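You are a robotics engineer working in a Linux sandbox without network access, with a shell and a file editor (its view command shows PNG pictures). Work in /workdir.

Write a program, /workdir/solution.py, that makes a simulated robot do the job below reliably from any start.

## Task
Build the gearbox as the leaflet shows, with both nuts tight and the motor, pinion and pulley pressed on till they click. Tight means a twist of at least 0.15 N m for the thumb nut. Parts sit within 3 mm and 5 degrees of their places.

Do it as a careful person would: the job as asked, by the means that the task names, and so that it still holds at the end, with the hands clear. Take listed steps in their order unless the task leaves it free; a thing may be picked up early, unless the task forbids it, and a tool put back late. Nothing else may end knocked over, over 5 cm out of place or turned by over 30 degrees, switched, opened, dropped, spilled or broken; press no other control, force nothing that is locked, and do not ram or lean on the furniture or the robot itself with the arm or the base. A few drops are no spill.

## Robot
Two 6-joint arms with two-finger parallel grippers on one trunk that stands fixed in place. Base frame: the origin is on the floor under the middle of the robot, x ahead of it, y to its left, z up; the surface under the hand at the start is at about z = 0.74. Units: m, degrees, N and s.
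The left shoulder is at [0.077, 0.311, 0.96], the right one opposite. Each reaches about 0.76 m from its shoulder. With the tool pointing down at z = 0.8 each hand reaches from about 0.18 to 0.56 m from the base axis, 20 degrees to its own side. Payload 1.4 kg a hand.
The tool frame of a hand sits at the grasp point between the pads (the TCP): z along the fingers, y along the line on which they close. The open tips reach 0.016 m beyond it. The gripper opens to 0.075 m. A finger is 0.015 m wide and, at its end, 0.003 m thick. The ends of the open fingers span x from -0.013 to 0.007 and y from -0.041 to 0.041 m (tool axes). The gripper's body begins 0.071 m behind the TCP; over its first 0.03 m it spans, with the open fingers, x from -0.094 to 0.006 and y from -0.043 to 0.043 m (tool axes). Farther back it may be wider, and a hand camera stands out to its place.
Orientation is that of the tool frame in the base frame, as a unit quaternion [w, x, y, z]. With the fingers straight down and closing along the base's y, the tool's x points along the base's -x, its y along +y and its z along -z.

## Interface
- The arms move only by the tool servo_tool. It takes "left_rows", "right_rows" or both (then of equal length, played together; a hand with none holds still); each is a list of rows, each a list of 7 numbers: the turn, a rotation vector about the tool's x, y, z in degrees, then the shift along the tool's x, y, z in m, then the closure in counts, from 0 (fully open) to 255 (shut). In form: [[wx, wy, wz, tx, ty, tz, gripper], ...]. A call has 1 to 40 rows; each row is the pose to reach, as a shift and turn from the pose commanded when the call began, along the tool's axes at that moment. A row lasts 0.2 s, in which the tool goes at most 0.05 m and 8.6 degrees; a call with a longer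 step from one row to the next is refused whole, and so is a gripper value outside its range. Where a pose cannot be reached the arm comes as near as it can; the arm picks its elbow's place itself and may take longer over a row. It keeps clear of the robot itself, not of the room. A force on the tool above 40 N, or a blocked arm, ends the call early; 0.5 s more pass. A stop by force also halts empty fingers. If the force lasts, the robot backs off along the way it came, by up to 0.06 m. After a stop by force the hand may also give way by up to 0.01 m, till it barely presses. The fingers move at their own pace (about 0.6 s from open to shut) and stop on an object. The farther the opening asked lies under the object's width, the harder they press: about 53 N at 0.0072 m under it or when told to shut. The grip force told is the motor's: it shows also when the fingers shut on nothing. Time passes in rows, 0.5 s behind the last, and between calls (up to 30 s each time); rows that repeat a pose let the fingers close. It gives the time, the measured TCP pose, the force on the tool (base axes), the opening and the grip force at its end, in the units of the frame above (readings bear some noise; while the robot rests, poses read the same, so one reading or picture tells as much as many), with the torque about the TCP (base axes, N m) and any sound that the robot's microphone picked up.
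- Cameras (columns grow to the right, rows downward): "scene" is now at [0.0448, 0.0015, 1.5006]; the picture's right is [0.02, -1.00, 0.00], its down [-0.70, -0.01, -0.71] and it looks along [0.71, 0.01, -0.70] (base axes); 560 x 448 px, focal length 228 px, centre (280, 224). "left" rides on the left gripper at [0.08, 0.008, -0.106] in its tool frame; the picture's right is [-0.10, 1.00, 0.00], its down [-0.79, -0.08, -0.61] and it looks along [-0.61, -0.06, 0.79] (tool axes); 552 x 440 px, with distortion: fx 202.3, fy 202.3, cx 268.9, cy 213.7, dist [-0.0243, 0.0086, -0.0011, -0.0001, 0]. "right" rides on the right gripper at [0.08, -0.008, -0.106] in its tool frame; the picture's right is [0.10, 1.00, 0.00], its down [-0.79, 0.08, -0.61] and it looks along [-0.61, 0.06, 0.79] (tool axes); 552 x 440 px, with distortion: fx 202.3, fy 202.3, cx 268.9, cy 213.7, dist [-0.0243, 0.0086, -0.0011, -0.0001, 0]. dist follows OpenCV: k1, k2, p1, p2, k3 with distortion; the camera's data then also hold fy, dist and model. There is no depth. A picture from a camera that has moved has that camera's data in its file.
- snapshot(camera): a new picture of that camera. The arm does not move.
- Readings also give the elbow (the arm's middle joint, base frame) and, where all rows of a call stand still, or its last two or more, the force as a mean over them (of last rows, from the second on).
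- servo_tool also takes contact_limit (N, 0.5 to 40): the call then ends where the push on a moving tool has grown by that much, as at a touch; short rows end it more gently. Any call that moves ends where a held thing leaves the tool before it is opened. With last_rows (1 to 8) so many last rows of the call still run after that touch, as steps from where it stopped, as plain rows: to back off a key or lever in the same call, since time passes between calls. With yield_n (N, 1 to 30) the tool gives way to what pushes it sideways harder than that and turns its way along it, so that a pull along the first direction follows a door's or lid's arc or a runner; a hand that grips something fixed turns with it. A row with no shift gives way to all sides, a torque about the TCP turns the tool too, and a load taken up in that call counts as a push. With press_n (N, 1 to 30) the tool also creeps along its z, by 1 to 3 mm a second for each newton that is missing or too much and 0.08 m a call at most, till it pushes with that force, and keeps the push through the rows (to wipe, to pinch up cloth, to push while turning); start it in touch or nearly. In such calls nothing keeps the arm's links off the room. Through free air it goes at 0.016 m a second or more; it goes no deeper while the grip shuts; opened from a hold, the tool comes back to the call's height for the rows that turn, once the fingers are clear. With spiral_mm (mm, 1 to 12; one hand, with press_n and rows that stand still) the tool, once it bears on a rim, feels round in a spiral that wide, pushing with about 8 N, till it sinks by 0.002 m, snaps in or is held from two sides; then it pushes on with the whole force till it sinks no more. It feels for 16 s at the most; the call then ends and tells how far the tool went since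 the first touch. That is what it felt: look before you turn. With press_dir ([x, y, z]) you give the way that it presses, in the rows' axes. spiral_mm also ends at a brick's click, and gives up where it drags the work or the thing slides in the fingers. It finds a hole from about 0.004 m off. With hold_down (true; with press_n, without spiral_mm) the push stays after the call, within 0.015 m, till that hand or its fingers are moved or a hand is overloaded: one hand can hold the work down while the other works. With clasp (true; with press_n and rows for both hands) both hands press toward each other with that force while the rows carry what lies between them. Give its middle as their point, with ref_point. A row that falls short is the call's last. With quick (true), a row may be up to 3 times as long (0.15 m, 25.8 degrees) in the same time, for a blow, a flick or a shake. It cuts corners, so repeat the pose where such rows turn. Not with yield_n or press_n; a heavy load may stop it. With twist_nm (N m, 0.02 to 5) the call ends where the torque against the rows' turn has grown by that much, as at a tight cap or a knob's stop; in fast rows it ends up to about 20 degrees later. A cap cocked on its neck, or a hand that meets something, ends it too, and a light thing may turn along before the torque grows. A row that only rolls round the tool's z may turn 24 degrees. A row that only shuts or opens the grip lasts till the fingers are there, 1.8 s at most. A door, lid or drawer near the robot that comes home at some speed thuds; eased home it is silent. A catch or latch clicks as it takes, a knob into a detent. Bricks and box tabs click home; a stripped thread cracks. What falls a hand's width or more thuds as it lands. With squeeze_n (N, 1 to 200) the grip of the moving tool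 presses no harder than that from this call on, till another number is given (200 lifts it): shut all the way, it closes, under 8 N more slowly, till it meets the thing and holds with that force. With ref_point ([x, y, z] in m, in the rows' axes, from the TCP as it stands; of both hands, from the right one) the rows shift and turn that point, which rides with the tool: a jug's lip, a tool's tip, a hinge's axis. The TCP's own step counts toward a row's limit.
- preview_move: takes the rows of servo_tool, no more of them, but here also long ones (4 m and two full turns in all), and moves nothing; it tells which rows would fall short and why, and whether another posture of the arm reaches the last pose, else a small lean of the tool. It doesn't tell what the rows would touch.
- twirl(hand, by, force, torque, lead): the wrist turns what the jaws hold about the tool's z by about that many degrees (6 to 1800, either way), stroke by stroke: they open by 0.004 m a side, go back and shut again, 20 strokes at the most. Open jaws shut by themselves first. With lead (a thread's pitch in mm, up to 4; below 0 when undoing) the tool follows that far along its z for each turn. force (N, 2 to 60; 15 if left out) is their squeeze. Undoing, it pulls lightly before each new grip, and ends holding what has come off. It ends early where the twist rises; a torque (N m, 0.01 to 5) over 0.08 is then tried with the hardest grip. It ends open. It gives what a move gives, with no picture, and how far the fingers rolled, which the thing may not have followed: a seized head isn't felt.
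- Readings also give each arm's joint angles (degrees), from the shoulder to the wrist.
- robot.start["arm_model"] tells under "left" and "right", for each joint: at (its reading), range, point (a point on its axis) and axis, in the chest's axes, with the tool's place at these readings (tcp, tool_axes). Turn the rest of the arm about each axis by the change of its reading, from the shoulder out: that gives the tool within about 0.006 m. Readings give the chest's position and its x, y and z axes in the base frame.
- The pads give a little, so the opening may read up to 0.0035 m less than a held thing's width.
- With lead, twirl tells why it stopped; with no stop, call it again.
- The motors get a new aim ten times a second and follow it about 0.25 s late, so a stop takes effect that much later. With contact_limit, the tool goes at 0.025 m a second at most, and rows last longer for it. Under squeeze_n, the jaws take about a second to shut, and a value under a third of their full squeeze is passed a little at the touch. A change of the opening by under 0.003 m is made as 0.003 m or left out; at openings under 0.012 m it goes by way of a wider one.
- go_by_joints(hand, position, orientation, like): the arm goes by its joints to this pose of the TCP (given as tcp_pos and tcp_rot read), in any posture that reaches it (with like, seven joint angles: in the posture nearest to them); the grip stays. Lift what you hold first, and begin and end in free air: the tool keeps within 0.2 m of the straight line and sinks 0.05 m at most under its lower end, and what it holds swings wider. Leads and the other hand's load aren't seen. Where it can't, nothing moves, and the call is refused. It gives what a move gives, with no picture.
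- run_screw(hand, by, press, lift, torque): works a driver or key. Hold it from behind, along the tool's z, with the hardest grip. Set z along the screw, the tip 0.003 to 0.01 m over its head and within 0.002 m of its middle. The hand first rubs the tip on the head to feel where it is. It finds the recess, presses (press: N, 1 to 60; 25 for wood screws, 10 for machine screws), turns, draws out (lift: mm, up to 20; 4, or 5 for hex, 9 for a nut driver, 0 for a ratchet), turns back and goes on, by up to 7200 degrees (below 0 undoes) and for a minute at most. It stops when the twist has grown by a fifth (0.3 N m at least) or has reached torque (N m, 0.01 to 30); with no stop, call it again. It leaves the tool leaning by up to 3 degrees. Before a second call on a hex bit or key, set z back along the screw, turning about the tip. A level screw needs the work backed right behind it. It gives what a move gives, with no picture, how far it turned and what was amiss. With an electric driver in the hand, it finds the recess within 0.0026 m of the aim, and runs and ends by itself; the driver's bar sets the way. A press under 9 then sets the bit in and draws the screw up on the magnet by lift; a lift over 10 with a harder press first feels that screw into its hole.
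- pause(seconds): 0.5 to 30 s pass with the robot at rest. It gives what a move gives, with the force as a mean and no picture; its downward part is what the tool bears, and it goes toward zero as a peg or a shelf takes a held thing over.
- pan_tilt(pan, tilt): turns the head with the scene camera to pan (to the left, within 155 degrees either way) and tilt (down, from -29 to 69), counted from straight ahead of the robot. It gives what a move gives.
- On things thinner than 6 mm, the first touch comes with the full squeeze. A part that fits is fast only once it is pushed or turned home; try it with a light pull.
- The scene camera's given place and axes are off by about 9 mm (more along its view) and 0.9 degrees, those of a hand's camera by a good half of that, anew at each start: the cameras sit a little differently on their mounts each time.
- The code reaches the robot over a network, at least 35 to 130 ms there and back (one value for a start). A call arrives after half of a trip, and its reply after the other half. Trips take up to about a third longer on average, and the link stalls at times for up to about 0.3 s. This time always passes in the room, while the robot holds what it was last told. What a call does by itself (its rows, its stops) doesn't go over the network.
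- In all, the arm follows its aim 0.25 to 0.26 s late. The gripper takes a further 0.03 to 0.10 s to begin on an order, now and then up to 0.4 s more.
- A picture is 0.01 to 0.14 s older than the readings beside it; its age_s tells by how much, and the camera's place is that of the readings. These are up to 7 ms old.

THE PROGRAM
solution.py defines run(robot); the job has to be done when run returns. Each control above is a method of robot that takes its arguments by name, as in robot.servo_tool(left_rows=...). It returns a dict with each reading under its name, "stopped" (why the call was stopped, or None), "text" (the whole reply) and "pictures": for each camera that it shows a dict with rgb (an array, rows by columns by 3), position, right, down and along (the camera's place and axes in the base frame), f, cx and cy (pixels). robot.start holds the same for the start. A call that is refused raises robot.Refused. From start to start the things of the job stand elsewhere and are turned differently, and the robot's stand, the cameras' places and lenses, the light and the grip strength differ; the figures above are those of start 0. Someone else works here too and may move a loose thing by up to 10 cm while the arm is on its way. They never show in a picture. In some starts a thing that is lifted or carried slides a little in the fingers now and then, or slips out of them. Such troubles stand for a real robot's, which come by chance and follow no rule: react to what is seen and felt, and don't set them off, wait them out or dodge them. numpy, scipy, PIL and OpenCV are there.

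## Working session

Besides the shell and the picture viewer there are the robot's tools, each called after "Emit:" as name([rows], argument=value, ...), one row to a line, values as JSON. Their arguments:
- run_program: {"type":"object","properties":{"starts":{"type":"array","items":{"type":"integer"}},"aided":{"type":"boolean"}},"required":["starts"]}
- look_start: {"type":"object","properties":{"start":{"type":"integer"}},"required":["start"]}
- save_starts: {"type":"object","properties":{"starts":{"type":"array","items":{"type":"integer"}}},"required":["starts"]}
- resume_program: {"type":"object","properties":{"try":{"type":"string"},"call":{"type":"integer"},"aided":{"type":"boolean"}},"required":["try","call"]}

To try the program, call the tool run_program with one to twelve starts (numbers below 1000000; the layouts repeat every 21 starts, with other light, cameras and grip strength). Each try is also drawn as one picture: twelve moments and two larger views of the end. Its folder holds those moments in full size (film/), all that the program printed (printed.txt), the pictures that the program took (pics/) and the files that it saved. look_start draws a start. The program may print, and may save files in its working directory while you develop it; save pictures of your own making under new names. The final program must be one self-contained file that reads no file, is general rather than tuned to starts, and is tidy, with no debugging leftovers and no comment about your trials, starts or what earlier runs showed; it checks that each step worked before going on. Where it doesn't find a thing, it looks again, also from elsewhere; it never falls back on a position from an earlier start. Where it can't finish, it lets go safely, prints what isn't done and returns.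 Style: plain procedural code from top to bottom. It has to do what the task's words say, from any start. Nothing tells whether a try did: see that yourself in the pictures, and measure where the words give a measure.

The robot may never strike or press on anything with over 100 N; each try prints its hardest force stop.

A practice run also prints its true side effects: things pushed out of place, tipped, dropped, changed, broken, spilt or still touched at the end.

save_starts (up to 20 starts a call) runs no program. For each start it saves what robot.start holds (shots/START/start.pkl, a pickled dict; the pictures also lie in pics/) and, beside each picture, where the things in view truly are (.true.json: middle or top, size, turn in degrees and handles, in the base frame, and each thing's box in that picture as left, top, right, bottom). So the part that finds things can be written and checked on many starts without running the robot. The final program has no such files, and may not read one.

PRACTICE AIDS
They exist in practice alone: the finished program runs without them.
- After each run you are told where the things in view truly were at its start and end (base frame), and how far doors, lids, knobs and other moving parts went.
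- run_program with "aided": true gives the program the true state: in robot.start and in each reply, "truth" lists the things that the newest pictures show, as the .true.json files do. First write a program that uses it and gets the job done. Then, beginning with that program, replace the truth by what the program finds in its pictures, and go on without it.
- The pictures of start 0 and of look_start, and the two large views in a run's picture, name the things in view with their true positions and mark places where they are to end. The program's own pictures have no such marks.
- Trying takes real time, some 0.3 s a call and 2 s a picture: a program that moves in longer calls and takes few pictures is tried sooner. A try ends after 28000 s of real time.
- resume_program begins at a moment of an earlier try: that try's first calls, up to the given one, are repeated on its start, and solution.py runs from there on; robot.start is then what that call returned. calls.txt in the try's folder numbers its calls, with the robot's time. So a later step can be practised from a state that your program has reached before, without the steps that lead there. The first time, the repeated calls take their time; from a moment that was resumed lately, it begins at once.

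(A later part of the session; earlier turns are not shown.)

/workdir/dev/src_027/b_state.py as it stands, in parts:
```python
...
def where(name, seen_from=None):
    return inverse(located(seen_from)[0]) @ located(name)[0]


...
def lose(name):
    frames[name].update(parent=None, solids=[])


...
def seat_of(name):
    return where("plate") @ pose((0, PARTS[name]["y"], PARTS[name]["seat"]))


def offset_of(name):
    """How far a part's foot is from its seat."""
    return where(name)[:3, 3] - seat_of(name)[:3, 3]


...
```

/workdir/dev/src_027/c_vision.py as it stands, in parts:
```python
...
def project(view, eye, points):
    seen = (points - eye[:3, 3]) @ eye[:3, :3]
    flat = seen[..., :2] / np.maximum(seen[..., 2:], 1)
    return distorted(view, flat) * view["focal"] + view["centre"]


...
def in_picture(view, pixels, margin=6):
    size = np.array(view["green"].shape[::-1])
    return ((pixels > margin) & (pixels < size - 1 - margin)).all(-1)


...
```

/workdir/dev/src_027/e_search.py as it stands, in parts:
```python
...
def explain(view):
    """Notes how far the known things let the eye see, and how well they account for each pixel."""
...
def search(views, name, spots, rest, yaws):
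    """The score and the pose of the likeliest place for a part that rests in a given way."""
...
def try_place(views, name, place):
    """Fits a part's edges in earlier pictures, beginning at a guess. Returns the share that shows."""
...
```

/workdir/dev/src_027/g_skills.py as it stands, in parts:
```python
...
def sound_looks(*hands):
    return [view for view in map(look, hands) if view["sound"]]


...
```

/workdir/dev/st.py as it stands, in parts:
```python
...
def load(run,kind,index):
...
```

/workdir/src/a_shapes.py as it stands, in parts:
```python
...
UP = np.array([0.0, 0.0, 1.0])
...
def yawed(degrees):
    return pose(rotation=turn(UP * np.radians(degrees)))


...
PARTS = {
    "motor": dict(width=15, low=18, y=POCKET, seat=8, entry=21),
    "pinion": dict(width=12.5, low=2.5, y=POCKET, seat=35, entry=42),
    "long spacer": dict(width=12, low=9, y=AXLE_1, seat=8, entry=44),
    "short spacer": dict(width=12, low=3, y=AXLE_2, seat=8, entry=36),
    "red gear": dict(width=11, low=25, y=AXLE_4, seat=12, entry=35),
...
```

```bash
cd /workdir; for s in 55 14 37 26; do echo "## $s"; awk '/===== motor/{f=1} f' runs/028_start$s/dev.txt | grep  "=====\|LEFT\|HEARD\|FAIL\|STOP\|inspect\|seek\|try " | sed 's/ lead .*//' | cut -c1-150 | awk '!/try motor/ || (++k%3==1)' | head -48; done; (python3 dev/snap.py 028_start55 & python3 dev/snap.py 028_start14; wait; python3 dev/snap.py 028_start37 & python3 dev/snap.py 028_start26; wait) > /tmp/snap.txt 2>&1 &
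```

```text
## 55
[21 50 62] ===== motor left tilt 26 180.0 -90 True
[53 100 164] LEFT motor 1 [0.02 0.02 1.6 ] [-0.35  0.5 ] fast False err [ 0.61 -0.65  0.6 ] tilt 0 yaw -90.0
[59 112 174]    seek motor [('0.05', 0, [29.0, 52.0, 33.0]), ('-0.02', 90, [27.0, 52.0, 23.0]), ('-0.07', 90, [2.0, 48.0, 49.0]), ('-0.15', 0, [-1.0, 
[59 112 175]    try motor 0.05 0.17 tip 0 yaw -35 [30.59 52.85 33.36] err [ 36.59 -13.15   7.36] tilt 0 yaw -90.0
[59 112 177]    try motor 0.05 0.20 tip 0 yaw 41 [29.27 54.65 33.88] err [ 35.27 -11.35   7.88] tilt 0 yaw -90.0
[59 112 179]    try motor -0.02 0.14 tip 87 yaw -60 [25.27 54.36 26.03] err [ 31.27 -11.64   0.03] tilt 0 yaw -90.0
[59 112 180] inspect motor 3 False [-5.38 65.45 26.62] tip 0 yaw -90 err [ 0.62 -0.55  0.62] tilt 0 yaw -90.0
[67 135 198]    seek motor [('0.09', 0, [84.0, -81.0, 17.0]), ('0.16', 90, [93.0, 92.0, 7.0]), ('0.12', 90, [93.0, 27.0, 7.0]), ('-0.01', 0, [-8.0, 68
[71 144 207]    seek motor [('0.13', 0, [86.0, 44.0, 17.0]), ('0.14', 90, [92.0, 80.0, 7.0]), ('0.13', 90, [94.0, 44.0, 7.0]), ('-0.01', 0, [-9.0, 67.
[71 144 208]    try motor 0.13 0.16 tip 0 yaw -90 [86.5  48.45 17.  ] err [ 92.5  -17.55  -9.  ] tilt 0 yaw -90.0
[71 144 211]    try motor 0.13 0.13 tip 0 yaw 5 [87.79 48.61 17.  ] err [ 93.79 -17.39  -9.  ] tilt 0 yaw -90.0
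[71 144 213]    try motor 0.13 0.24 tip 90 yaw 176 [95.88 42.24  7.53] err [101.88 -23.76 -18.47] tilt 0 yaw -90.0
[71 144 215]    try motor -0.01 0.37 tip 0 yaw 158 [-7.73 66.92 29.08] err [-1.73  0.92  3.08] tilt 0 yaw -90.0
[71 144 217]    try motor -0.01 0.41 tip 0 yaw -123 [-8.63 69.66 28.99] err [-2.63  3.66  2.99] tilt 0 yaw -90.0
[71 144 217] inspect motor 6 False [97.24 91.53  7.54] tip 90 yaw 155 err [103.24  25.53 -18.46] tilt 0 yaw -90.0
[75 162 232]    seek motor [('0.08', 0, [84.0, -82.0, 17.0]), ('0.10', 90, [90.0, 83.0, 7.0]), ('0.12', 90, [94.0, 28.0, 7.0]), ('-0.06', 0, [-5.0, 65
[79 174 245]    seek motor [('0.08', 0, [86.0, -79.0, 17.0]), ('0.12', 90, [92.0, 77.0, 7.0]), ('0.13', 90, [94.0, 26.0, 7.0]), ('-0.09', 0, [-5.0, 65
[83 189 259]    seek motor [('0.05', 0, [87.0, -79.0, 17.0]), ('0.08', 90, [94.0, 79.0, 7.0]), ('0.08', 90, [94.0, -10.0, 7.0]), ('-0.10', 0, [-5.0, 6
[87 207 276]    seek motor [('0.06', 0, [86.0, -78.0, 17.0]), ('0.09', 90, [92.0, 81.0, 7.0]), ('0.10', 90, [94.0, 28.0, 7.0]), ('-0.10', 0, [-5.0, 65
[87 207 276] ===== motor left tilt 36 180.0 -90 True
[102 242 330] HEARD snap
[113 256 371] LEFT motor 1 [0.41 0.36 1.67] [-0.1  -0.28] fast True err [-0.02 -0.41  1.67] tilt 0 yaw -90.0
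[113 256 373] ===== pinion left tilt 26 -20.0 -30 True
[142 294 454] LEFT pinion 1 [0.29 0.16 1.46] [ 0.58 -0.45] fast False err [-0.98 -0.55  0.46] tilt 0 yaw -99.0
[149 311 467]    seek pinion [('0.71', 0, [-4.0, 64.0, 39.0]), ('0.75', 90, [-5.0, 65.0, 40.0]), ('0.90', 0, [-5.0, 65.0, 42.0])]
[149 311 468]    try pinion 0.90 0.74 tip 0 yaw -0 [-4.97 65.4  41.32] err [-0.97 -0.6   0.32] tilt 0 yaw -99.0
[149 311 468]    try pinion 0.75 0.55 tip 90 yaw 106 [-5.25 64.5  41.12] err [-1.25 -1.5   0.12] tilt 0 yaw -99.0
[149 311 468] inspect pinion 3 True [-4.97 65.4  41.32] tip 0 yaw -0 err [-0.97 -0.6   0.32] tilt 0 yaw -99.0
[157 330 487]    seek pinion [('0.61', 0, [-3.0, 64.0, 39.0]), ('0.62', 90, [-6.0, 65.0, 40.0]), ('0.79', 0, [-5.0, 65.0, 42.0])]
[163 344 499]    seek pinion [('0.68', 0, [-3.0, 64.0, 39.0]), ('0.71', 90, [-5.0, 65.0, 40.0]), ('0.86', 0, [-5.0, 65.0, 42.0])]
[163 344 499]    try pinion 0.86 0.78 tip 0 yaw -0 [-5.   65.27 41.36] err [-1.   -0.73  0.36] tilt 0 yaw -99.0
[163 344 500]    try pinion 0.71 0.46 tip 90 yaw -85 [-5.85 64.37 40.5 ] err [-1.85 -1.63 -0.5 ] tilt 0 yaw -99.0
[163 344 500] inspect pinion 7 True [-5.   65.27 41.36] tip 0 yaw -0 err [-1.   -0.73  0.36] tilt 0 yaw -99.0
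[163 344 502] ===== pinion left tilt 26 -50.00000000000001 -30 True
[176 370 549] HEARD snap
[185 381 577] LEFT pinion 1 [0.21 0.07 0.16] [0.82 0.12] fast True err [ 0.06 -0.56  0.16] tilt 0 yaw -80.0
## 14
[21 50 64] ===== motor left tilt 36 180.0 -90 True
[53 100 164] LEFT motor 1 [-0.29 -0.07  1.79] [0.31 0.2 ] fast False err [ 0.59 -0.9   0.79] tilt 0 yaw -90.0
[60 116 177]    seek motor [('-0.01', 0, [27.0, 52.0, 33.0]), ('-0.00', 90, [0.0, 44.0, 49.0]), ('-0.04', 90, [2.0, 37.0, 49.0]), ('-0.17', 0, [-5.0, 
[60 116 178]    try motor -0.00 0.26 tip 91 yaw 94 [ 0.73 46.49 49.45] err [  6.73 -19.51  23.45] tilt 0 yaw -90.0
[60 116 180]    try motor -0.01 0.19 tip 0 yaw -7 [24.93 49.34 32.74] err [ 30.93 -16.66   6.74] tilt 0 yaw -90.0
[60 116 182]    try motor -0.01 0.23 tip 0 yaw 109 [27.94 50.72 33.58] err [ 33.94 -15.28   7.58] tilt 0 yaw -90.0
[60 116 183] inspect motor 3 False [-5.56 65.09 26.75] tip 0 yaw -90 err [ 0.44 -0.91  0.75] tilt 0 yaw -90.0
[68 138 200]    seek motor [('0.10', 0, [86.0, -87.0, 17.0]), ('0.13', 90, [89.0, -77.0, 7.0]), ('0.13', 90, [94.0, 82.0, 7.0]), ('-0.01', 0, [-7.0, 6
[72 150 214]    seek motor [('0.09', 0, [85.0, -85.0, 17.0]), ('0.12', 90, [91.0, 93.0, 7.0]), ('0.10', 90, [94.0, 24.0, 7.0]), ('-0.06', 0, [-5.0, 65
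[76 162 226]    seek motor [('0.08', 0, [85.0, 92.0, 17.0]), ('0.13', 90, [90.0, 91.0, 7.0]), ('0.10', 90, [94.0, 16.0, 7.0]), ('-0.09', 0, [-5.0, 65.
[84 181 247]    seek motor [('0.07', 0, [86.0, 92.0, 17.0]), ('0.10', 90, [91.0, 93.0, 7.0]), ('0.10', 90, [94.0, 16.0, 7.0]), ('-0.10', 0, [-5.0, 65.
[92 203 270]    seek motor [('0.07', 0, [87.0, -87.0, 17.0]), ('0.10', 90, [91.0, -76.0, 7.0]), ('0.11', 90, [94.0, 23.0, 7.0]), ('-0.10', 0, [-5.0, 6
[92 203 271] ===== motor left tilt 48 180.0 -90 True
[107 241 341] HEARD snap
[118 257 393] LEFT motor 1 [0.58 0.09 0.77] [-0.51 -0.17] fast True err [-0.82  0.23  0.77] tilt 0 yaw -91.0
[118 257 395] ===== pinion left tilt 26 -20.0 -30 True
[137 287 462] HEARD snap
[144 296 479] LEFT pinion 1 [-0.4   0.06 -0.08] [ 0.84 -0.42] fast True err [ 0.41  0.16 -0.09] tilt 0 yaw -100.0
[151 313 492]    seek pinion [('0.72', 0, [-4.0, 64.0, 38.0]), ('0.75', 90, [-5.0, 65.0, 39.0]), ('0.89', 0, [-5.0, 65.0, 40.0])]
[151 313 493]    try pinion 0.89 0.74 tip 0 yaw -0 [-5.06 65.02 39.72] err [ 0.94  0.02 -0.28] tilt 0 yaw -100.0
[151 313 494]    try pinion 0.75 0.58 tip 90 yaw -75 [-5.34 65.02 38.85] err [ 0.66  0.02 -1.15] tilt 0 yaw -100.0
[151 313 494] inspect pinion 3 True [-5.06 65.02 39.72] tip 0 yaw -0 err [ 0.94  0.02 -0.28] tilt 0 yaw -100.0
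[159 330 508]    seek pinion [('0.59', 0, [-4.0, 64.0, 38.0]), ('0.60', 90, [-6.0, 65.0, 39.0]), ('0.73', 0, [-5.0, 65.0, 40.0])]
[165 344 520]    seek pinion [('0.71', 0, [-4.0, 64.0, 38.0]), ('0.74', 90, [-5.0, 65.0, 39.0]), ('0.88', 0, [-5.0, 65.0, 40.0])]
[165 344 521]    try pinion 0.88 0.75 tip 0 yaw -0 [-5.2  65.02 39.82] err [ 0.8   0.02 -0.18] tilt 0 yaw -100.0
[165 344 521]    try pinion 0.74 0.63 tip 90 yaw 26 [-5.38 64.97 39.3 ] err [ 0.62 -0.03 -0.7 ] tilt 0 yaw -100.0
[165 344 521] inspect pinion 7 True [-5.2  65.02 39.82] tip 0 yaw -0 err [ 0.8   0.02 -0.18] tilt 0 yaw -100.0
## 37
[21 50 64] ===== motor left tilt 26 180.0 -90 True
[49 95 153] LEFT motor 1 [-0.04  0.19  1.67] [-0.04  0.02] fast False err [-0.18  0.17  0.67] tilt 0 yaw -90.0
[55 106 163]    seek motor [('-0.00', 0, [-1.0, 36.0, 59.0]), ('0.01', 90, [2.0, 47.0, 49.0]), ('-0.09', 90, [3.0, 66.0, 28.0]), ('-0.15', 0, [-5.0, 6
[55 106 164]    try motor 0.01 0.27 tip 89 yaw -54 [ 1.52 52.02 49.74] err [  6.52 -12.98  23.74] tilt 0 yaw -90.0
[55 106 166]    try motor -0.00 0.27 tip 0 yaw -17 [ 3.35 37.12 59.75] err [  8.35 -27.88  33.75] tilt 0 yaw -90.0
[55 106 167]    try motor -0.00 0.19 tip 0 yaw 75 [ 0.11 35.76 60.09] err [  5.11 -29.24  34.09] tilt 0 yaw -90.0
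[55 106 168] inspect motor 3 False [-5.22 65.17 26.74] tip 1 yaw -90 err [-0.22  0.17  0.74] tilt 0 yaw -90.0
[63 129 186]    seek motor [('0.11', 0, [86.0, -84.0, 17.0]), ('0.12', 90, [90.0, 92.0, 7.0]), ('0.11', 90, [94.0, -32.0, 7.0]), ('-0.03', 0, [-8.0, 6
[67 140 197]    seek motor [('0.09', 0, [86.0, -88.0, 17.0]), ('0.10', 90, [90.0, 91.0, 7.0]), ('0.11', 90, [94.0, -16.0, 7.0]), ('-0.07', 0, [-5.0, 6
[71 152 212]    seek motor [('0.08', 0, [86.0, -84.0, 17.0]), ('0.11', 90, [90.0, 91.0, 7.0]), ('0.12', 90, [94.0, 25.0, 7.0]), ('-0.08', 0, [-6.0, 66
[77 168 230]    seek motor [('0.06', 0, [87.0, -88.0, 17.0]), ('0.11', 90, [94.0, -93.0, 7.0]), ('0.10', 90, [94.0, 99.0, 7.0]), ('-0.09', 0, [-6.0, 6
[81 186 249]    seek motor [('0.07', 0, [87.0, -88.0, 17.0]), ('0.09', 90, [92.0, 3.0, 7.0]), ('0.10', 90, [93.0, -21.0, 7.0]), ('-0.10', 0, [-6.0, 66
[81 186 249] ===== motor left tilt 36 180.0 -90 True
[101 228 325] HEARD snap
[110 242 362] LEFT motor 1 [0.22 0.2  1.04] [ 0.41 -0.15] fast True err [-0.75  0.2   1.04] tilt 0 yaw -89.0
[110 242 365] ===== pinion left tilt 26 -20.0 -30 True
[169 327 578] LEFT pinion 1 [-0.1   0.14  1.37] [ 1.16 -0.25] fast False err [0.   0.2  0.37] tilt 0 yaw -98.0
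[176 344 591]    seek pinion [('0.67', 0, [-4.0, 64.0, 38.0]), ('0.72', 90, [-5.0, 65.0, 40.0]), ('0.86', 0, [-5.0, 65.0, 42.0])]
[176 344 592]    try pinion 0.86 0.71 tip 0 yaw -0 [-4.73 65.04 41.09] err [0.27 0.04 0.09] tilt 0 yaw -98.0
[176 344 592]    try pinion 0.72 0.56 tip 90 yaw 157 [-4.91 65.03 41.01] err [0.09 0.03 0.01] tilt 0 yaw -98.0
[176 344 592] inspect pinion 3 True [-4.73 65.04 41.09] tip 0 yaw -0 err [0.27 0.04 0.09] tilt 0 yaw -98.0
[184 361 605]    seek pinion [('0.52', 0, [-3.0, 64.0, 38.0]), ('0.55', 90, [-5.0, 65.0, 40.0]), ('0.72', 0, [-5.0, 65.0, 41.0])]
[190 376 616]    seek pinion [('0.65', 0, [-3.0, 64.0, 38.0]), ('0.71', 90, [-5.0, 65.0, 40.0]), ('0.85', 0, [-5.0, 65.0, 42.0])]
[190 376 617]    try pinion 0.85 0.74 tip 0 yaw -0 [-4.65 64.97 40.88] err [ 0.35 -0.03 -0.12] tilt 0 yaw -98.0
[190 376 618]    try pinion 0.71 0.62 tip 88 yaw 35 [-4.83 64.57 40.25] err [ 0.17 -0.43 -0.75] tilt 0 yaw -98.0
[190 376 618] inspect pinion 7 True [-4.65 64.97 40.88] tip 0 yaw -0 err [ 0.35 -0.03 -0.12] tilt 0 yaw -98.0
[190 376 620] ===== pinion left tilt 31 -10.0 -30 True
[201 400 665] HEARD snap
[210 411 698] LEFT pinion 1 [-0.24  0.08  0.07] [ 0.39 -0.63] fast True err [-0.25  0.16  0.07] tilt 0 yaw -118.0
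## 26
[23 52 66] ===== motor left tilt 36 180.0 -90 True
[55 105 172] LEFT motor 1 [-0.16 -0.08  1.73] [-0.34  0.01] fast False err [0.45 0.01 0.73] tilt 0 yaw -90.0
[62 121 187]    seek motor [('0.00', 0, [0.0, 37.0, 59.0]), ('-0.07', 90, [3.0, 54.0, 15.0]), ('-0.08', 90, [9.0, 55.0, 15.0]), ('-0.13', 0, [-1.0, 63
[62 121 188]    try motor 0.00 0.20 tip 0 yaw -80 [-1.57 35.85 58.16] err [  4.43 -29.15  32.16] tilt 0 yaw -90.0
[62 121 190]    try motor 0.00 0.15 tip 0 yaw 7 [ 0.69 36.18 60.23] err [  6.69 -28.82  34.23] tilt 0 yaw -90.0
[62 121 192]    try motor -0.07 0.34 tip 89 yaw 19 [-0.57 54.65 17.52] err [  5.43 -10.35  -8.48] tilt 0 yaw -90.0
[62 121 194]    try motor -0.13 0.26 tip 0 yaw 118 [-2.26 62.82 27.5 ] err [ 3.74 -2.18  1.5 ] tilt 0 yaw -90.0
[62 121 196]    try motor -0.13 0.34 tip 0 yaw -138 [-2.79 63.91 27.45] err [ 3.21 -1.09  1.45] tilt 0 yaw -90.0
[62 121 196] inspect motor 3 False [-5.53 65.07 26.67] tip 0 yaw -90 err [0.47 0.07 0.67] tilt 0 yaw -90.0
[70 147 218]    seek motor [('0.10', 0, [88.0, 88.0, 17.0]), ('0.13', 90, [90.0, 90.0, 7.0]), ('0.12', 90, [94.0, 23.0, 7.0]), ('-0.01', 0, [-9.0, 67.
[74 159 230]    seek motor [('0.08', 0, [86.0, 88.0, 17.0]), ('0.10', 90, [91.0, 81.0, 7.0]), ('0.10', 90, [94.0, -21.0, 7.0]), ('-0.05', 0, [-6.0, 66
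[78 171 241]    seek motor [('0.08', 0, [86.0, 88.0, 17.0]), ('0.10', 90, [90.0, 81.0, 7.0]), ('0.10', 90, [94.0, 90.0, 7.0]), ('-0.07', 0, [-5.0, 65.
[88 191 261]    seek motor [('0.07', 0, [86.0, 90.0, 17.0]), ('0.09', 90, [92.0, 81.0, 7.0]), ('0.11', 90, [93.0, 30.0, 7.0]), ('-0.08', 0, [-5.0, 65.
[94 212 281]    seek motor [('0.07', 0, [86.0, 90.0, 17.0]), ('0.10', 90, [91.0, 80.0, 7.0]), ('0.12', 90, [94.0, 32.0, 7.0]), ('-0.07', 0, [-5.0, 65.
[94 212 281] ===== motor left tilt 48 180.0 -90 True
[108 249 339] HEARD snap
[117 262 376] LEFT motor 1 [-0.06  0.1   0.77] [ 0.53 -0.09] fast True err [-0.29  0.31  0.77] tilt 0 yaw -91.0
[117 262 378] ===== pinion left tilt 31 -20.0 -30 True
[149 310 486] LEFT pinion 1 [-0.27  0.    1.26] [ 1.4  -0.72] fast False err [0.45 0.24 0.26] tilt 0 yaw -99.0
[155 322 496]    seek pinion [('0.68', 0, [-4.0, 64.0, 38.0]), ('0.71', 90, [-5.0, 65.0, 39.0]), ('0.87', 0, [-5.0, 65.0, 42.0])]
[155 322 497]    try pinion 0.87 0.78 tip 0 yaw -0 [-5.35 65.26 41.01] err [0.65 0.26 0.01] tilt 0 yaw -99.0
[155 322 497] inspect pinion 3 True [-5.35 65.26 41.01] tip 0 yaw -0 err [0.65 0.26 0.01] tilt 0 yaw -99.0
[163 340 512]    seek pinion [('0.42', 0, [-3.0, 64.0, 38.0]), ('0.40', 90, [-4.0, 65.0, 39.0]), ('0.62', 0, [-5.0, 65.0, 41.0])]
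[169 354 525]    seek pinion [('0.67', 0, [-4.0, 64.0, 38.0]), ('0.71', 90, [-6.0, 65.0, 39.0]), ('0.87', 0, [-5.0, 65.0, 41.0])]
[169 354 525]    try pinion 0.87 0.75 tip 0 yaw -0 [-5.26 65.23 40.96] err [ 0.74  0.23 -0.04] tilt 0 yaw -99.0
[169 354 525] inspect pinion 7 True [-5.26 65.23 40.96] tip 0 yaw -0 err [ 0.74  0.23 -0.04] tilt 0 yaw -99.0
[169 354 528] ===== pinion left tilt 31 -10.0 -30 True
[180 377 575] HEARD snap
[189 389 608] LEFT pinion 1 [ 0.04 -0.   -0.61] [ 0.57 -0.67] fast True err [ 0.64 -0.7  -0.62] tilt 0 yaw -118.0
```

```bash
cd /workdir; sleep 400; cat /tmp/snap.txt; cat dev/off.py | head -30; grep -n "pixels_of" src/*.py
```

```text
Not done: long spacer, short spacer, red gear, blue gear, yellow gear, white gear, first sleeve, second sleeve, bridge, first nut, second nut, pulley.
028_start14 138 166 167
Not done: long spacer, short spacer, red gear, blue gear, yellow gear, white gear, first sleeve, second sleeve, bridge, first nut, second nut, pulley.
028_start55 161 186 187
# offline helpers
import sys,pickle,glob,json,time,os
from PIL import Image
def load_src(names='abc'):
    src=''.join(open(f).read() for f in sorted(glob.glob('/workdir/src/[%s]_*.py'%names)))
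    open('/tmp/lib.py','w').write(src)
    exec(compile(src,'/tmp/lib.py','exec'),globals())
def note(*a): pass
def note_misses(*a): pass
def note_fit(*a): pass
load_src(os.environ.get('SRC','a-g'))
np.set_printoptions(precision=2,suppress=True,linewidth=200)
TRUE={'blue gear':(-85,245,0),'white gear':(-3,245,0),'yellow gear':(79,245,0),'motor':(-95,165,0),'pinion':(-35,165,8),'long spacer':(25,165,0),'short spacer':(85,165,0),'bridge':(100,2.5,10),
 'first nut':(-95,-170,0),'second nut':(-35,-170,0),'first sleeve':(25,-170,0),'second sleeve':(85,-170,0),'red gear':(-85,-245,0),'pulley':(10,-245,0)}
def draw(view,edges,k=3,crop=None):
    im=cv2.resize((np.clip(view['light'],0,1)**(1/2.2)*255).astype(np.uint8),None,fx=k,fy=k,interpolation=cv2.INTER_CUBIC)
    eye=where(view['frame']);pl=[where(n) for n in frames]
    X=np.array([carried(pl[f],l) for f,l in zip(edges['frame'],edges['local'])]).reshape(-1,3)
    for p,r in zip(project(view,eye,X),edges.get('miss',np.zeros(len(X)))):
        col=(0,255,255) if abs(r)<.4 else (255,255,0) if abs(r)<1 else (255,0,0)
        cv2.circle(im,tuple(np.round(((p+.5)*k-.5)*16).astype(int)),12,col,-1,cv2.LINE_AA,4)
    if 'scene' not in view['frame']: im=im[::-1,::-1]
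    if crop: im=im[crop[1]*k:crop[3]*k,crop[0]*k:crop[2]*k]
    return im
def save(ims,cols=1,name='/tmp/a.png'):
    h=max(i.shape[0] for i in ims);w=max(i.shape[1] for i in ims)
    W=np.zeros((h*((len(ims)+cols-1)//cols),w*cols,3),np.uint8)
    for k,i in enumerate(ims): W[k//cols*h:k//cols*h+i.shape[0],k%cols*w:k%cols*w+i.shape[1]]=i
    Image.fromarray(W).save(name)
def true_world(start):
src/e_search.py:70:def pixels_of(view, points):
src/e_search.py:90:            row, column, shown = pixels_of(view, spots[own, None] + local)
src/e_search.py:119:        row, column, shown = pixels_of(view, spots + UP * (corners[:, 2].max() - 3))
```

```bash
cd /workdir/dev; cat > /tmp/t30.py <<'E'
import sys; sys.path.insert(0,'/workdir/dev')
from st import *
import off
SL=[12]
def pixels_of(view, points):
    pixels = project(view, view["eye"], points)
    shown = in_picture(view, pixels, 2)
    column, row = np.moveaxis(np.where(shown[..., None], pixels + 0.5, 0).astype(int), -1, 0)
    shown &= view["depth"][row, column] > np.linalg.norm(points - view["eye"][:3, 3], axis=-1) - SL[0]
    return row, column, shown & view["open"][row, column]
off.pixels_of=pixels_of
off.note=lambda *a:0
for run in sys.argv[1:]:
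    ST=pickle.load(open(f'/workdir/runs/{run}/states.pkl','rb'))[0]
    i0=[s[1] for s in ST if s[0]=='inspect'][1]
    i1=[s[1] for s in ST if s[0]=='survey'][1]
    i2=[s[1] for s in ST if s[0]=='fit_part' and s[1]>i1][0]
    for tag,lo,hi,n in(('near',i0,i1,3),('far',i1,i2,4),('far',i1,i2,8)):
        looks=[s for s in ST if s[0]=='look' and lo<=s[1]<hi][:n];views=[]
        for s in looks:
            load(run,'look',s[1]);views+=sound_looks(s[2][0])
        lose('motor')
        for v in views: explain(v)
        part=PARTS['motor'];out=[]
        for SL[0] in (12,4,2,1,0):
            on_pin = seat_of('motor')[:3, 3] + np.arange(14)[:, None] * UP
            sc,pl=search(views,'motor',on_pin,yawed(90),[0])
            sh=try_place(views[:4],'motor',pl) if SL[0] in(12,1) else 0;e=offset_of('motor');lose('motor')
            out.append('%d: %.2f %s sh %.2f'%(SL[0],sc,(pl[:3,3]-seat_of('motor')[:3,3]).round(0),sh))
        print(run,tag,len(views),' | '.join(out))
E
OMP_NUM_THREADS=1 python3 -u /tmp/t30.py 028_start55 028_start14; cat /tmp/snap.txt
```

```text
028_start55 near 3 12: -0.12 [ 4. -1.  3.] sh 0.28 | 4: -0.06 [0. 1. 3.] sh 0.00 | 2: -0.05 [0. 1. 3.] sh 0.00 | 1: -0.05 [0. 1. 3.] sh 0.80 | 0: -0.04 [0. 1. 3.] sh 0.00
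028_start55 far 4 12: -0.00 [-3.  3.  4.] sh 0.56 | 4: 0.03 [-1.  0.  4.] sh 0.00 | 2: 0.04 [-1.  0.  4.] sh 0.00 | 1: 0.05 [-2.  1.  4.] sh 0.69 | 0: 0.05 [-3.  2.  4.] sh 0.00
028_start55 far 8 12: -0.06 [-3.  2.  4.] sh 0.66 | 4: -0.02 [0. 0. 4.] sh 0.00 | 2: -0.00 [-3.  2.  4.] sh 0.00 | 1: 0.01 [-3.  2.  4.] sh 0.66 | 0: 0.01 [-3.  3.  4.] sh 0.00
028_start14 near 3 12: -0.14 [ 0. -0.  4.] sh 0.91 | 4: -0.08 [0. 0. 4.] sh 0.00 | 2: -0.08 [0. 0. 4.] sh 0.00 | 1: -0.08 [ 0. -0.  4.] sh 0.91 | 0: -0.07 [-1.  0.  4.] sh 0.00
028_start14 far 4 12: -0.01 [-2.  1.  3.] sh 0.78 | 4: 0.05 [ 0. -1.  0.] sh 0.00 | 2: 0.07 [-2. -1.  0.] sh 0.00 | 1: 0.07 [-2. -1. -0.] sh 0.75 | 0: 0.08 [-2. -1.  1.] sh 0.00
028_start14 far 8 12: -0.08 [ 0. -0.  3.] sh 0.78 | 4: 0.01 [0. 0. 1.] sh 0.00 | 2: 0.02 [ 0. -1.  0.] sh 0.00 | 1: 0.02 [ 0. -0.  0.] sh 0.75 | 0: 0.03 [-1.  0.  1.] sh 0.00
Not done: long spacer, short spacer, red gear, blue gear, yellow gear, white gear, first sleeve, second sleeve, bridge, first nut, second nut, pulley.
028_start14 138 166 167
Not done: long spacer, short spacer, red gear, blue gear, yellow gear, white gear, first sleeve, second sleeve, bridge, first nut, second nut, pulley.
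028_start55 161 186 187
```

```bash
cd /workdir; awk '/===== pinion/{f++} f==1' runs/028_start37/dev.txt | grep -v "  fit \|watch" | sed 's/ lead .*//' | cut -c1-200 | head -50; for s in 55 14 37 26; do awk '/===== motor/{f++} /===== pinion/{f=0} f>=1' runs/028_start$s/dev.txt | grep "held\|pick\|press\|gap 1[0-9.]* [0-9.]*$\|down" | grep -v wiggle | sed 's/ lead .*//' | cut -c1-200; echo; done
```

```text
[110 242 365] ===== pinion left tilt 26 -20.0 -30 True
[116 255 375]    settle [ 0.16 -0.43  0.7 ] [ 0.06 -0.08  0.09]
[116 255 375] pick [-35.08 165.09   8.05] off [-0.14  0.45 -0.7 ]
[117 257 378] gap 9.799999999999999 59.7
[121 262 387]    held [[0.87, 25.0], [0.78, 20.0]] [ 1.54  2.59 14.85] tilt [-0.26 -0.04] yaw -30.0 in hand [ 6.37  0.01 17.77] 26.2 err [-0.54 -0.36  0.85] tilt 0 yaw -99.0
[121 262 387]    settle [-1.54 -2.59 -3.85] [-0.04  0.26 -0.12]
[122 264 389]    settle [-2.86 -0.67 -0.69] [-0.11  0.29 -0.25]
[123 266 391]    settle [ 0.46 -0.04  4.25] [ 0.13 -0.   -0.03]
[125 269 396]    down [-1.22 -1.45  7.76] F [0.8, 1.0, 1.5] M [0.02, 0.05, -0.07]
[126 272 405]    wiggle [-1.16 -0.43  7.56] F [-2.5, 1.5, 3.4] M [-0.01, -0.08, 0.0]
[128 272 408]    held [[0.97, 25.0], [0.84, 20.0]] [-1.24 -1.53  7.83] tilt [ 0.29 -0.07] yaw -30.2 in hand [ 6.4   0.01 17.77] 26.4 err [-0.25 -0.49  0.83] tilt 0 yaw -99.0
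[129 276 420]    wiggle [-0.41 -0.14  7.75] F [-0.9, 0.1, 3.4] M [0.0, -0.03, 0.0]
[131 276 423]    held [[0.91, 25.0], [0.84, 20.0]] [-1.13 -1.46  7.71] tilt [ 0.38 -0.12] yaw -30.2 in hand [ 6.37  0.01 17.85] 26.6 err [-0.13 -0.42  0.71] tilt 0 yaw -99.0
[132 280 435]    wiggle [-1.3  -1.48  7.7 ] F [1.2, -0.7, 3.4] M [0.04, 0.02, 0.01]
[135 282 441]    held [[0.87, 25.0], [0.67, 19.0]] [-0.32  0.03 13.63] tilt [-0.21  0.13] yaw -30.0 in hand [ 6.31  0.01 17.86] 26.4 err [-0.35  0.1   0.63] tilt 1 yaw -99.0
[135 282 441]    settle [ 0.32 -0.03 -2.63] [ 0.13  0.21 -0.08]
[136 284 444]    settle [ 2.17 -1.09  2.81] [-0.21 -0.42  0.13]
[137 286 445]    settle [-2.2   0.53 -1.7 ] [0.03 0.46 0.09]
[139 289 451]    down [ 2.04 -1.09  7.82] F [2.4, 0.0, 3.9] M [0.0, 0.08, 0.01]
[140 292 463]    wiggle [0.42 0.39 7.57] F [-1.0, -0.2, 2.1] M [-0.04, -0.07, 0.03]
[142 292 466]    held [[0.74, 26.0], [0.89, 19.0]] [1.46 1.78 7.76] tilt [-0.46  0.29] yaw -29.6 in hand [ 6.39  0.01 17.79] 25.9 err [-0.59 -0.14  0.76] tilt 0 yaw -98.0
[143 296 478]    wiggle [0.88 1.56 7.61] F [-3.5, 0.5, 3.5] M [-0.03, -0.02, -0.04]
[145 296 481]    held [[0.87, 25.0], [0.75, 19.0]] [1.18 1.91 7.91] tilt [-0.04  0.04] yaw -29.9 in hand [ 6.36  0.01 17.72] 25.7 err [ 0.18 -0.02  0.91] tilt 0 yaw -98.0
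[146 300 493]    wiggle [1.22 1.23 8.13] F [1.9, 0.0, 3.6] M [0.01, 0.03, 0.01]
[149 302 499]    held [[0.81, 25.0], [0.9, 19.0]] [-0.4  -1.64 14.32] tilt [ 0.16 -0.13] yaw -30.5 in hand [ 6.15  0.01 17.83] 26.0 err [-0.37 -0.59  0.32] tilt 0 yaw -99.0
[149 302 499]    settle [ 0.4   1.64 -3.32] [-0.13 -0.16  0.37]
[150 305 501]    settle [-1.19 -2.27 -0.14] [-0.15 -0.19 -0.11]
[151 306 503]    settle [-0.05  0.07  0.72] [-0.06  0.03 -0.23]
[152 308 507]    down [ 0.46 -0.39  5.01] F [1.0, -0.3, 2.3] M [0.02, 0.02, -0.06]
[153 311 522]    wiggle [-0.12  1.23  1.39] F [-1.2, 1.2, 3.0] M [0.01, -0.07, 0.0]
[154 312 526]    seat [-0.1   1.06  1.21] F [-3.1, 0.6, 2.9] M [0.0, -0.04, 0.03]
[157 313 534]    held [[0.88, 26.0], [0.84, 19.0]] [-0.14  0.19  1.5 ] tilt [ 0.19 -0.16] yaw -30.0 in hand [ 6.35 -0.   17.81] 26.2 err [-0.11  0.25  0.5 ] tilt 0 yaw -98.0
[158 317 548]    wiggle [-0.06  1.36  1.2 ] F [2.3, -0.6, 3.0] M [0.05, -0.03, 0.04]
[161 318 555]    held [[0.81, 25.0], [0.9, 19.0]] [-0.11  0.09  1.29] tilt [ 0.22 -0.08] yaw -30.1 in hand [ 6.4  -0.01 17.86] 26.3 err [-0.08  0.17  0.29] tilt 0 yaw -98.0
[162 322 567]    wiggle [-0.42  0.47  0.79] F [-3.3, 0.9, 2.4] M [-0.05, -0.05, 0.0]
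[165 323 573]    held [[0.78, 25.0], [0.86, 19.0]] [-0.1   0.14  1.5 ] tilt [0.24 0.14] yaw -29.9 in hand [ 6.39 -0.01 17.79] 26.3 err [-0.07  0.24  0.5 ] tilt 0 yaw -98.0
[169 327 578] LEFT pinion 1 [-0.1   0.14  1.37] [ 1.16 -0.25] fast False err [0.   0.2  0.37] tilt 0 yaw -98.0
[176 344 591]    seek pinion [('0.67', 0, [-4.0, 64.0, 38.0]), ('0.72', 90, [-5.0, 65.0, 40.0]), ('0.86', 0, [-5.0, 65.0, 42.0])]
[176 344 592]    try pinion 0.86 0.71 tip 0 yaw -0 [-4.73 65.04 41.09] err [0.27 0.04 0.09] tilt 0 yaw -98.0
[176 344 592]    try pinion 0.72 0.56 tip 90 yaw 157 [-4.91 65.03 41.01] err [0.09 0.03 0.01] tilt 0 yaw -98.0
[176 344 592] inspect pinion 3 True [-4.73 65.04 41.09] tip 0 yaw -0 err [0.27 0.04 0.09] tilt 0 yaw -98.0
[184 361 605]    seek pinion [('0.52', 0, [-3.0, 64.0, 38.0]), ('0.55', 90, [-5.0, 65.0, 40.0]), ('0.72', 0, [-5.0, 65.0, 41.0])]
[190 376 616]    seek pinion [('0.65', 0, [-3.0, 64.0, 38.0]), ('0.71', 90, [-5.0, 65.0, 40.0]), ('0.85', 0, [-5.0, 65.0, 42.0])]
[190 376 617]    try pinion 0.85 0.74 tip 0 yaw -0 [-4.65 64.97 40.88] err [ 0.35 -0.03 -0.12] tilt 0 yaw -98.0
[190 376 618]    try pinion 0.71 0.62 tip 88 yaw 35 [-4.83 64.57 40.25] err [ 0.17 -0.43 -0.75] tilt 0 yaw -98.0
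[190 376 618] inspect pinion 7 True [-4.65 64.97 40.88] tip 0 yaw -0 err [ 0.35 -0.03 -0.12] tilt 0 yaw -98.0
[190 376 620]    plan value 21.0
[27 66 73] pick [-95.25 164.76  -0.  ] off [0.27 1.46 0.01]
[28 68 76] gap 13.700000000000001 56.6
[32 74 86]    held [[0.88, 54.0], [0.85, 38.0]] [-1.12  1.57 15.04] tilt [0.41 0.07] yaw -90.1 in hand [11.59 -0.05 31.83] 25.3 err [-0.13 -0.36  1.04] tilt 1 yaw -90.0
[36 81 93]    down [ 1.32 -1.2  12.17] F [4.4, -0.5, 3.2] M [-0.01, 0.05, -0.01]
[38 86 111]    seat [0.17 1.36 1.21] F [-0.5, 0.8, 3.0] M [0.09, 0.04, 0.02]
[41 86 118]    held [[0.57, 25.0], [0.72, 19.0]] [ 0.2  -0.31  1.55] tilt [-0.12  0.02] yaw -90.0 in hand [11.65 -0.05 31.97] 25.0 err [-0.03 -0.2   0.55] tilt 1 yaw -90.0
[45 92 136]    held [[0.72, 25.0], [0.83, 19.0]] [ 0.12 -0.35  1.42] tilt [-0.1   0.02] yaw -90.0 in hand [11.63 -0.04 32.17] 25.0 err [-0.15 -0.22  0.42] tilt 1 yaw -90.0
[49 96 158]    held [[0.81, 24.0], [0.89, 19.0]] [-0.04 -0.04  1.31] tilt [-0.14  0.3 ] yaw -90.1 in hand [11.7  -0.04 32.26] 24.8 err [ 0.65 -0.79  0.31] tilt 1 yaw -90.0
[97 234 295] pick [-5.47 65.75  9.39] off [1.39 0.7  0.83]
[98 236 299] gap 13.700000000000001 56.8
[99 237 303]    seat [0.46 0.37 1.26] F [8.2, -1.5, 4.1] M [0.06, 0.04, -0.01]
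[101 242 327]    press 9 [-0.25  1.15 -0.91] F [-0.5, -0.4, 7.3] M [-0.02, 0.06, 0.0]
[102 243 330]    press 14 [-0.82  3.11 -3.45] F [0.4, -0.8, 12.9] M [0.09, -0.06, 0.02]
[109 251 364]    held [[0.52, 22.0], [0.93, 16.0]] [0.88 0.57 0.08] tilt [-0.35 -0.29] yaw -89.9 in hand [14.09 -0.02 32.35] 36.5 err [ 0.36 -0.21  0.08] tilt 0 yaw -90.0

[27 66 75] pick [-95.12 164.68  -0.  ] off [-0.23  1.62 -0.27]
[28 67 78] gap 13.899999999999999 54.7
[32 74 88]    held [[0.71, 65.0], [0.62, 42.0]] [ 0.46  0.42 31.12] tilt [-1.    0.94] yaw -90.2 in hand [14.31 -0.05 30.79] 35.2 err [ 0.09 -0.29  0.11] tilt 2 yaw -90.0
[36 81 96]    down [ 1.95 -0.46 12.64] F [-0.9, 0.0, 1.7] M [0.03, -0.03, -0.04]
[38 85 112]    seat [-0.65  0.98  1.23] F [-7.4, 1.5, 1.9] M [-0.03, -0.05, 0.03]
[41 86 118]    held [[0.78, 23.0], [0.64, 17.0]] [-0.5  -0.07  1.49] tilt [0.31 0.04] yaw -89.9 in hand [14.26 -0.04 30.96] 35.2 err [ 0.46 -1.01 -0.51] tilt 1 yaw -90.0
[45 91 138]    held [[0.68, 25.0], [0.76, 17.0]] [-0.35 -0.36  1.48] tilt [0.14 0.26] yaw -90.0 in hand [14.16 -0.04 31.03] 35.1 err [ 0.52 -1.22 -0.52] tilt 1 yaw -90.0
[49 96 157]    held [[0.77, 24.0], [0.48, 17.0]] [-0.46 -0.33  1.4 ] tilt [0.25 0.24] yaw -89.9 in hand [14.18 -0.04 30.97] 35.1 err [ 0.42 -1.18 -0.6 ] tilt 1 yaw -90.0
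[100 231 295] pick [-4.59 65.17  9.76] off [ 0.6  -0.24 -0.61]
[101 232 298] gap 13.899999999999999 54.6
[102 233 304]    seat [1.24 0.7  1.41] F [-7.6, 1.6, 3.4] M [0.06, -0.11, -0.01]
[104 239 329]    press 9 [0.48 1.31 0.15] F [2.3, 0.6, 9.6] M [-0.04, -0.13, 0.01]
[105 240 332]    press 14 [-0.2   2.43 -0.81] F [4.7, -0.1, 14.7] M [-0.17, -0.15, -0.05]
[106 241 337]    press 19 [-2.28  0.89 -1.3 ] F [-5.0, 2.5, 18.0] M [-0.07, -0.3, -0.04]
[107 242 341]    press 24 [-4.89  1.42 -4.11] F [-0.8, 5.7, 22.6] M [-0.13, -0.36, -0.08]
[114 251 385]    held [[0.43, 14.0], [0.89, 21.0]] [0.83 0.22 0.59] tilt [ 0.03 -0.23] yaw -90.0 in hand [18.33 -0.   28.32] 48.3 err [-0.42  0.35  0.59] tilt 0 yaw -91.0

[27 67 76] pick [-95.24 164.52  -0.  ] off [-0.64 -0.61 -0.14]
[28 68 77] gap 13.700000000000001 58.5
[32 75 86]    held [[0.85, 67.0], [0.68, 36.0]] [ 0.82 -0.06 18.03] tilt [0.24 0.75] yaw -90.5 in hand [13.49 -0.01 31.02] 25.1 err [-0.25  0.07  1.03] tilt 0 yaw -90.0
[33 78 89]    down [ 0.04 -0.03  9.6 ] F [6.6, -2.1, -0.2] M [-0.01, 0.03, -0.02]
[34 79 93]    seat [-0.09  1.18  1.03] F [1.1, 0.3, 2.1] M [0.01, 0.0, 0.03]
[37 80 100]    held [[0.51, 29.0], [0.61, 15.0]] [-0.24 -0.11  2.02] tilt [-0.01  0.22] yaw -90.2 in hand [13.53 -0.01 31.19] 25.0 err [-0.37 -0.13  0.02] tilt 1 yaw -90.0
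[41 85 122]    held [[0.56, 30.0], [0.66, 14.0]] [-0.2  -0.12  1.88] tilt [0.17 0.17] yaw -90.2 in hand [13.62 -0.02 31.14] 24.9 err [-0.27 -0.12 -0.12] tilt 1 yaw -90.0
[45 90 143]    held [[0.64, 29.0], [0.58, 14.0]] [-0.14 -0.08  1.63] tilt [0.05 0.02] yaw -90.3 in hand [13.7  -0.01 31.18] 25.1 err [-0.25 -0.11 -0.37] tilt 1 yaw -90.0
[93 217 270] pick [-5.32 65.26  9.66] off [ 0.48 -0.32 -2.24]
[94 218 273] gap 13.700000000000001 58.7
[95 219 278]    seat [0.18 0.26 1.39] F [-2.8, 0.5, 4.6] M [0.08, 0.0, 0.01]
[97 225 303]    press 9 [-0.25  1.23  0.08] F [4.2, -0.2, 7.1] M [-0.09, 0.03, -0.09]
[98 226 308]    press 14 [-0.91  2.28 -1.73] F [-3.2, 0.4, 13.7] M [-0.02, -0.1, -0.03]
[99 228 312]    press 19 [-2.06  2.66 -2.53] F [1.7, 0.3, 17.7] M [-0.06, -0.05, -0.03]
[100 228 316]    press 24 [-4.55  3.02 -5.18] F [-0.3, 1.4, 22.6] M [-0.03, -0.19, -0.01]
[101 230 325]    press 31 [-1.48  2.63 -2.72] F [-8.2, 1.5, 12.5] M [-0.16, -0.29, 0.02]
[106 237 355]    held [[0.58, 21.0], [0.68, 18.0]] [0.21 0.39 0.1 ] tilt [ 0.78 -0.47] yaw -89.8 in hand [14.23  0.01 29.99] 36.6 err [-0.66  0.29  0.09] tilt 0 yaw -89.0

[29 69 77] pick [-95.01 164.71  -0.  ] off [-0.68  0.27  0.92]
[30 71 80] gap 13.700000000000001 51.9
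[34 77 92]    held [[0.76, 62.0], [0.41, 40.0]] [ 2.7   2.77 33.1 ] tilt [-1.67  0.61] yaw -90.3 in hand [16.27 -0.03 30.2 ] 35.8 err [ 0.11 -0.05  2.09] tilt 2 yaw -91.0
[38 85 101]    down [ 0.1  -2.38 12.49] F [-11.9, 2.7, 0.0] M [-0.06, -0.03, -0.01]
[40 89 120]    seat [-0.97 -0.29  1.43] F [-8.1, 2.3, 2.0] M [-0.1, -0.05, 0.0]
[43 90 128]    held [[0.77, 22.0], [0.75, 16.0]] [-0.12  0.09  1.4 ] tilt [ 0.25 -0.6 ] yaw -90.1 in hand [16.24 -0.02 30.68] 36.5 err [-0.22 -0.06  0.4 ] tilt 0 yaw -90.0
[47 95 145]    held [[0.67, 24.0], [0.76, 16.0]] [ 0.07 -0.02  1.25] tilt [ 0.15 -0.18] yaw -90.3 in hand [16.28 -0.01 30.88] 36.6 err [-0.11 -0.02  0.25] tilt 0 yaw -90.0
[51 100 165]    held [[0.67, 24.0], [0.63, 16.0]] [-0.2   0.    1.17] tilt [ 0.09 -0.04] yaw -90.2 in hand [16.34  0.01 30.75] 36.5 err [0.57 0.06 0.17] tilt 0 yaw -90.0
[102 240 301] pick [-5.39 65.23  9.68] off [ 0.93 -0.05  0.26]
[103 241 304] gap 13.700000000000001 52.3
[104 242 308]    seat [0.62 0.41 1.3 ] F [-7.0, 0.8, 3.3] M [-0.05, 0.0, 0.04]
[106 248 331]    press 9 [0.35 2.9  0.06] F [1.6, 0.8, 9.4] M [0.01, -0.25, 0.01]
[107 249 335]    press 14 [-0.72  3.16 -0.65] F [-1.1, -0.1, 15.2] M [-0.08, -0.22, -0.01]
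[108 250 339]    press 19 [-2.73  2.29 -2.38] F [2.7, 2.8, 20.5] M [-0.05, -0.29, -0.08]
[113 257 369]    held [[0.45, 22.0], [0.76, 19.0]] [-0.07  0.07  0.04] tilt [0.8  0.22] yaw -90.0 in hand [19.17  0.   28.68] 48.5 err [-0.22  0.37  0.04] tilt 0 yaw -90.0
```

View /workdir/runs/023_start19/film.png

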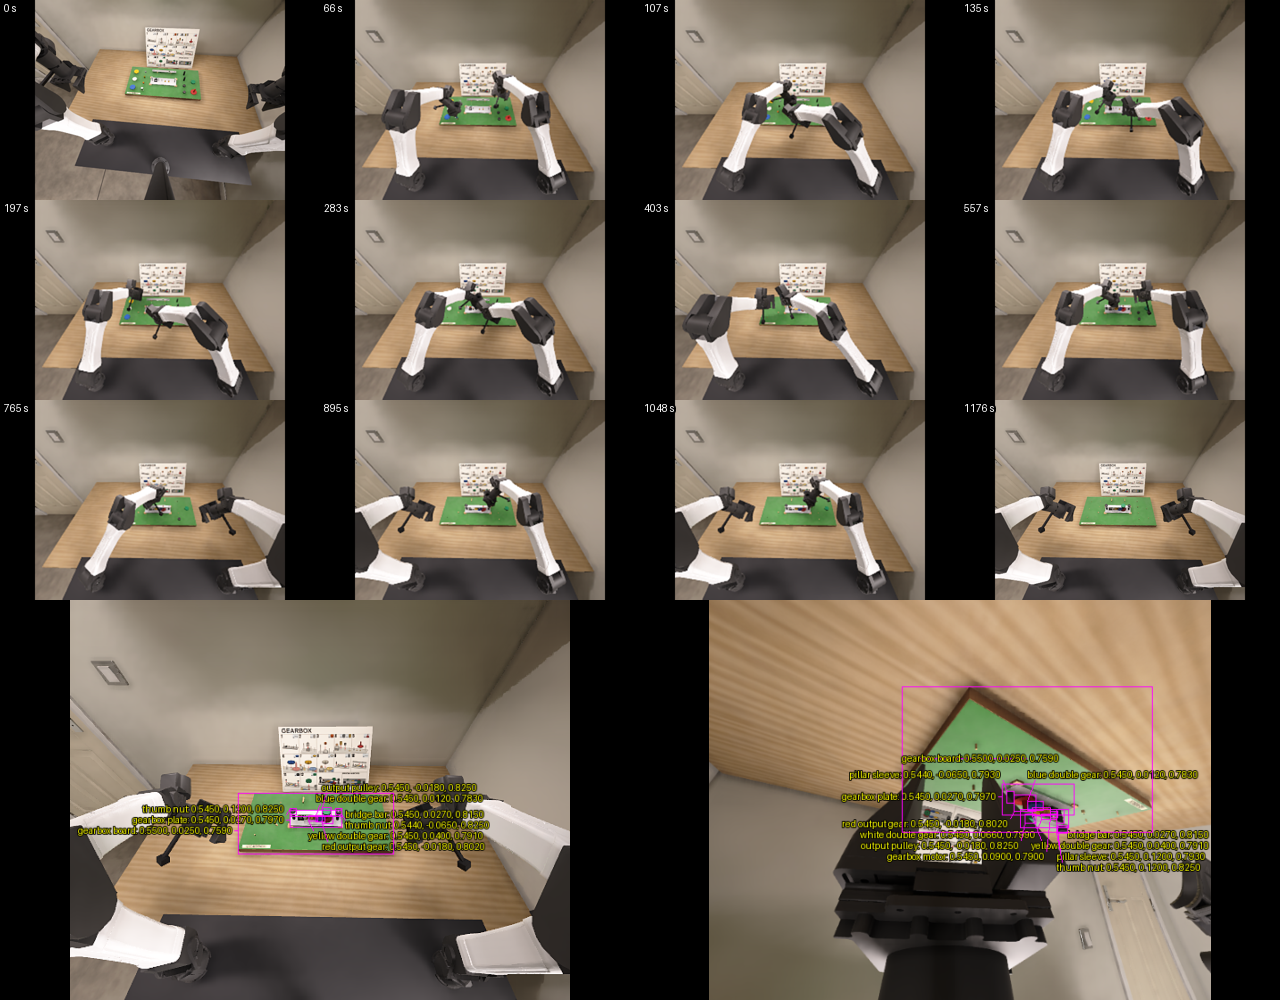

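```bash
cd /workdir; cat runs/023_start19/printed.txt; grep -n "go_by_joints\|pause" runs/023_start19/calls.txt; wc -l runs/023_start19/calls.txt; ls runs/023_start19/pics/*.png | wc -l; ls runs/023_start19/film
```

```text
At the bridge: the bridge has slipped out.
The gearbox is built.
1:1 1.1 s go_by_joints
2:2 2.0 s go_by_joints
279:279 487.0 s go_by_joints
644 runs/023_start19/calls.txt
182
00_0s.png
01_66s.png
02_107s.png
03_135s.png
04_197s.png
05_283s.png
06_403s.png
07_557s.png
08_765s.png
09_895s.png
10_1048s.png
11_1176s.png
```

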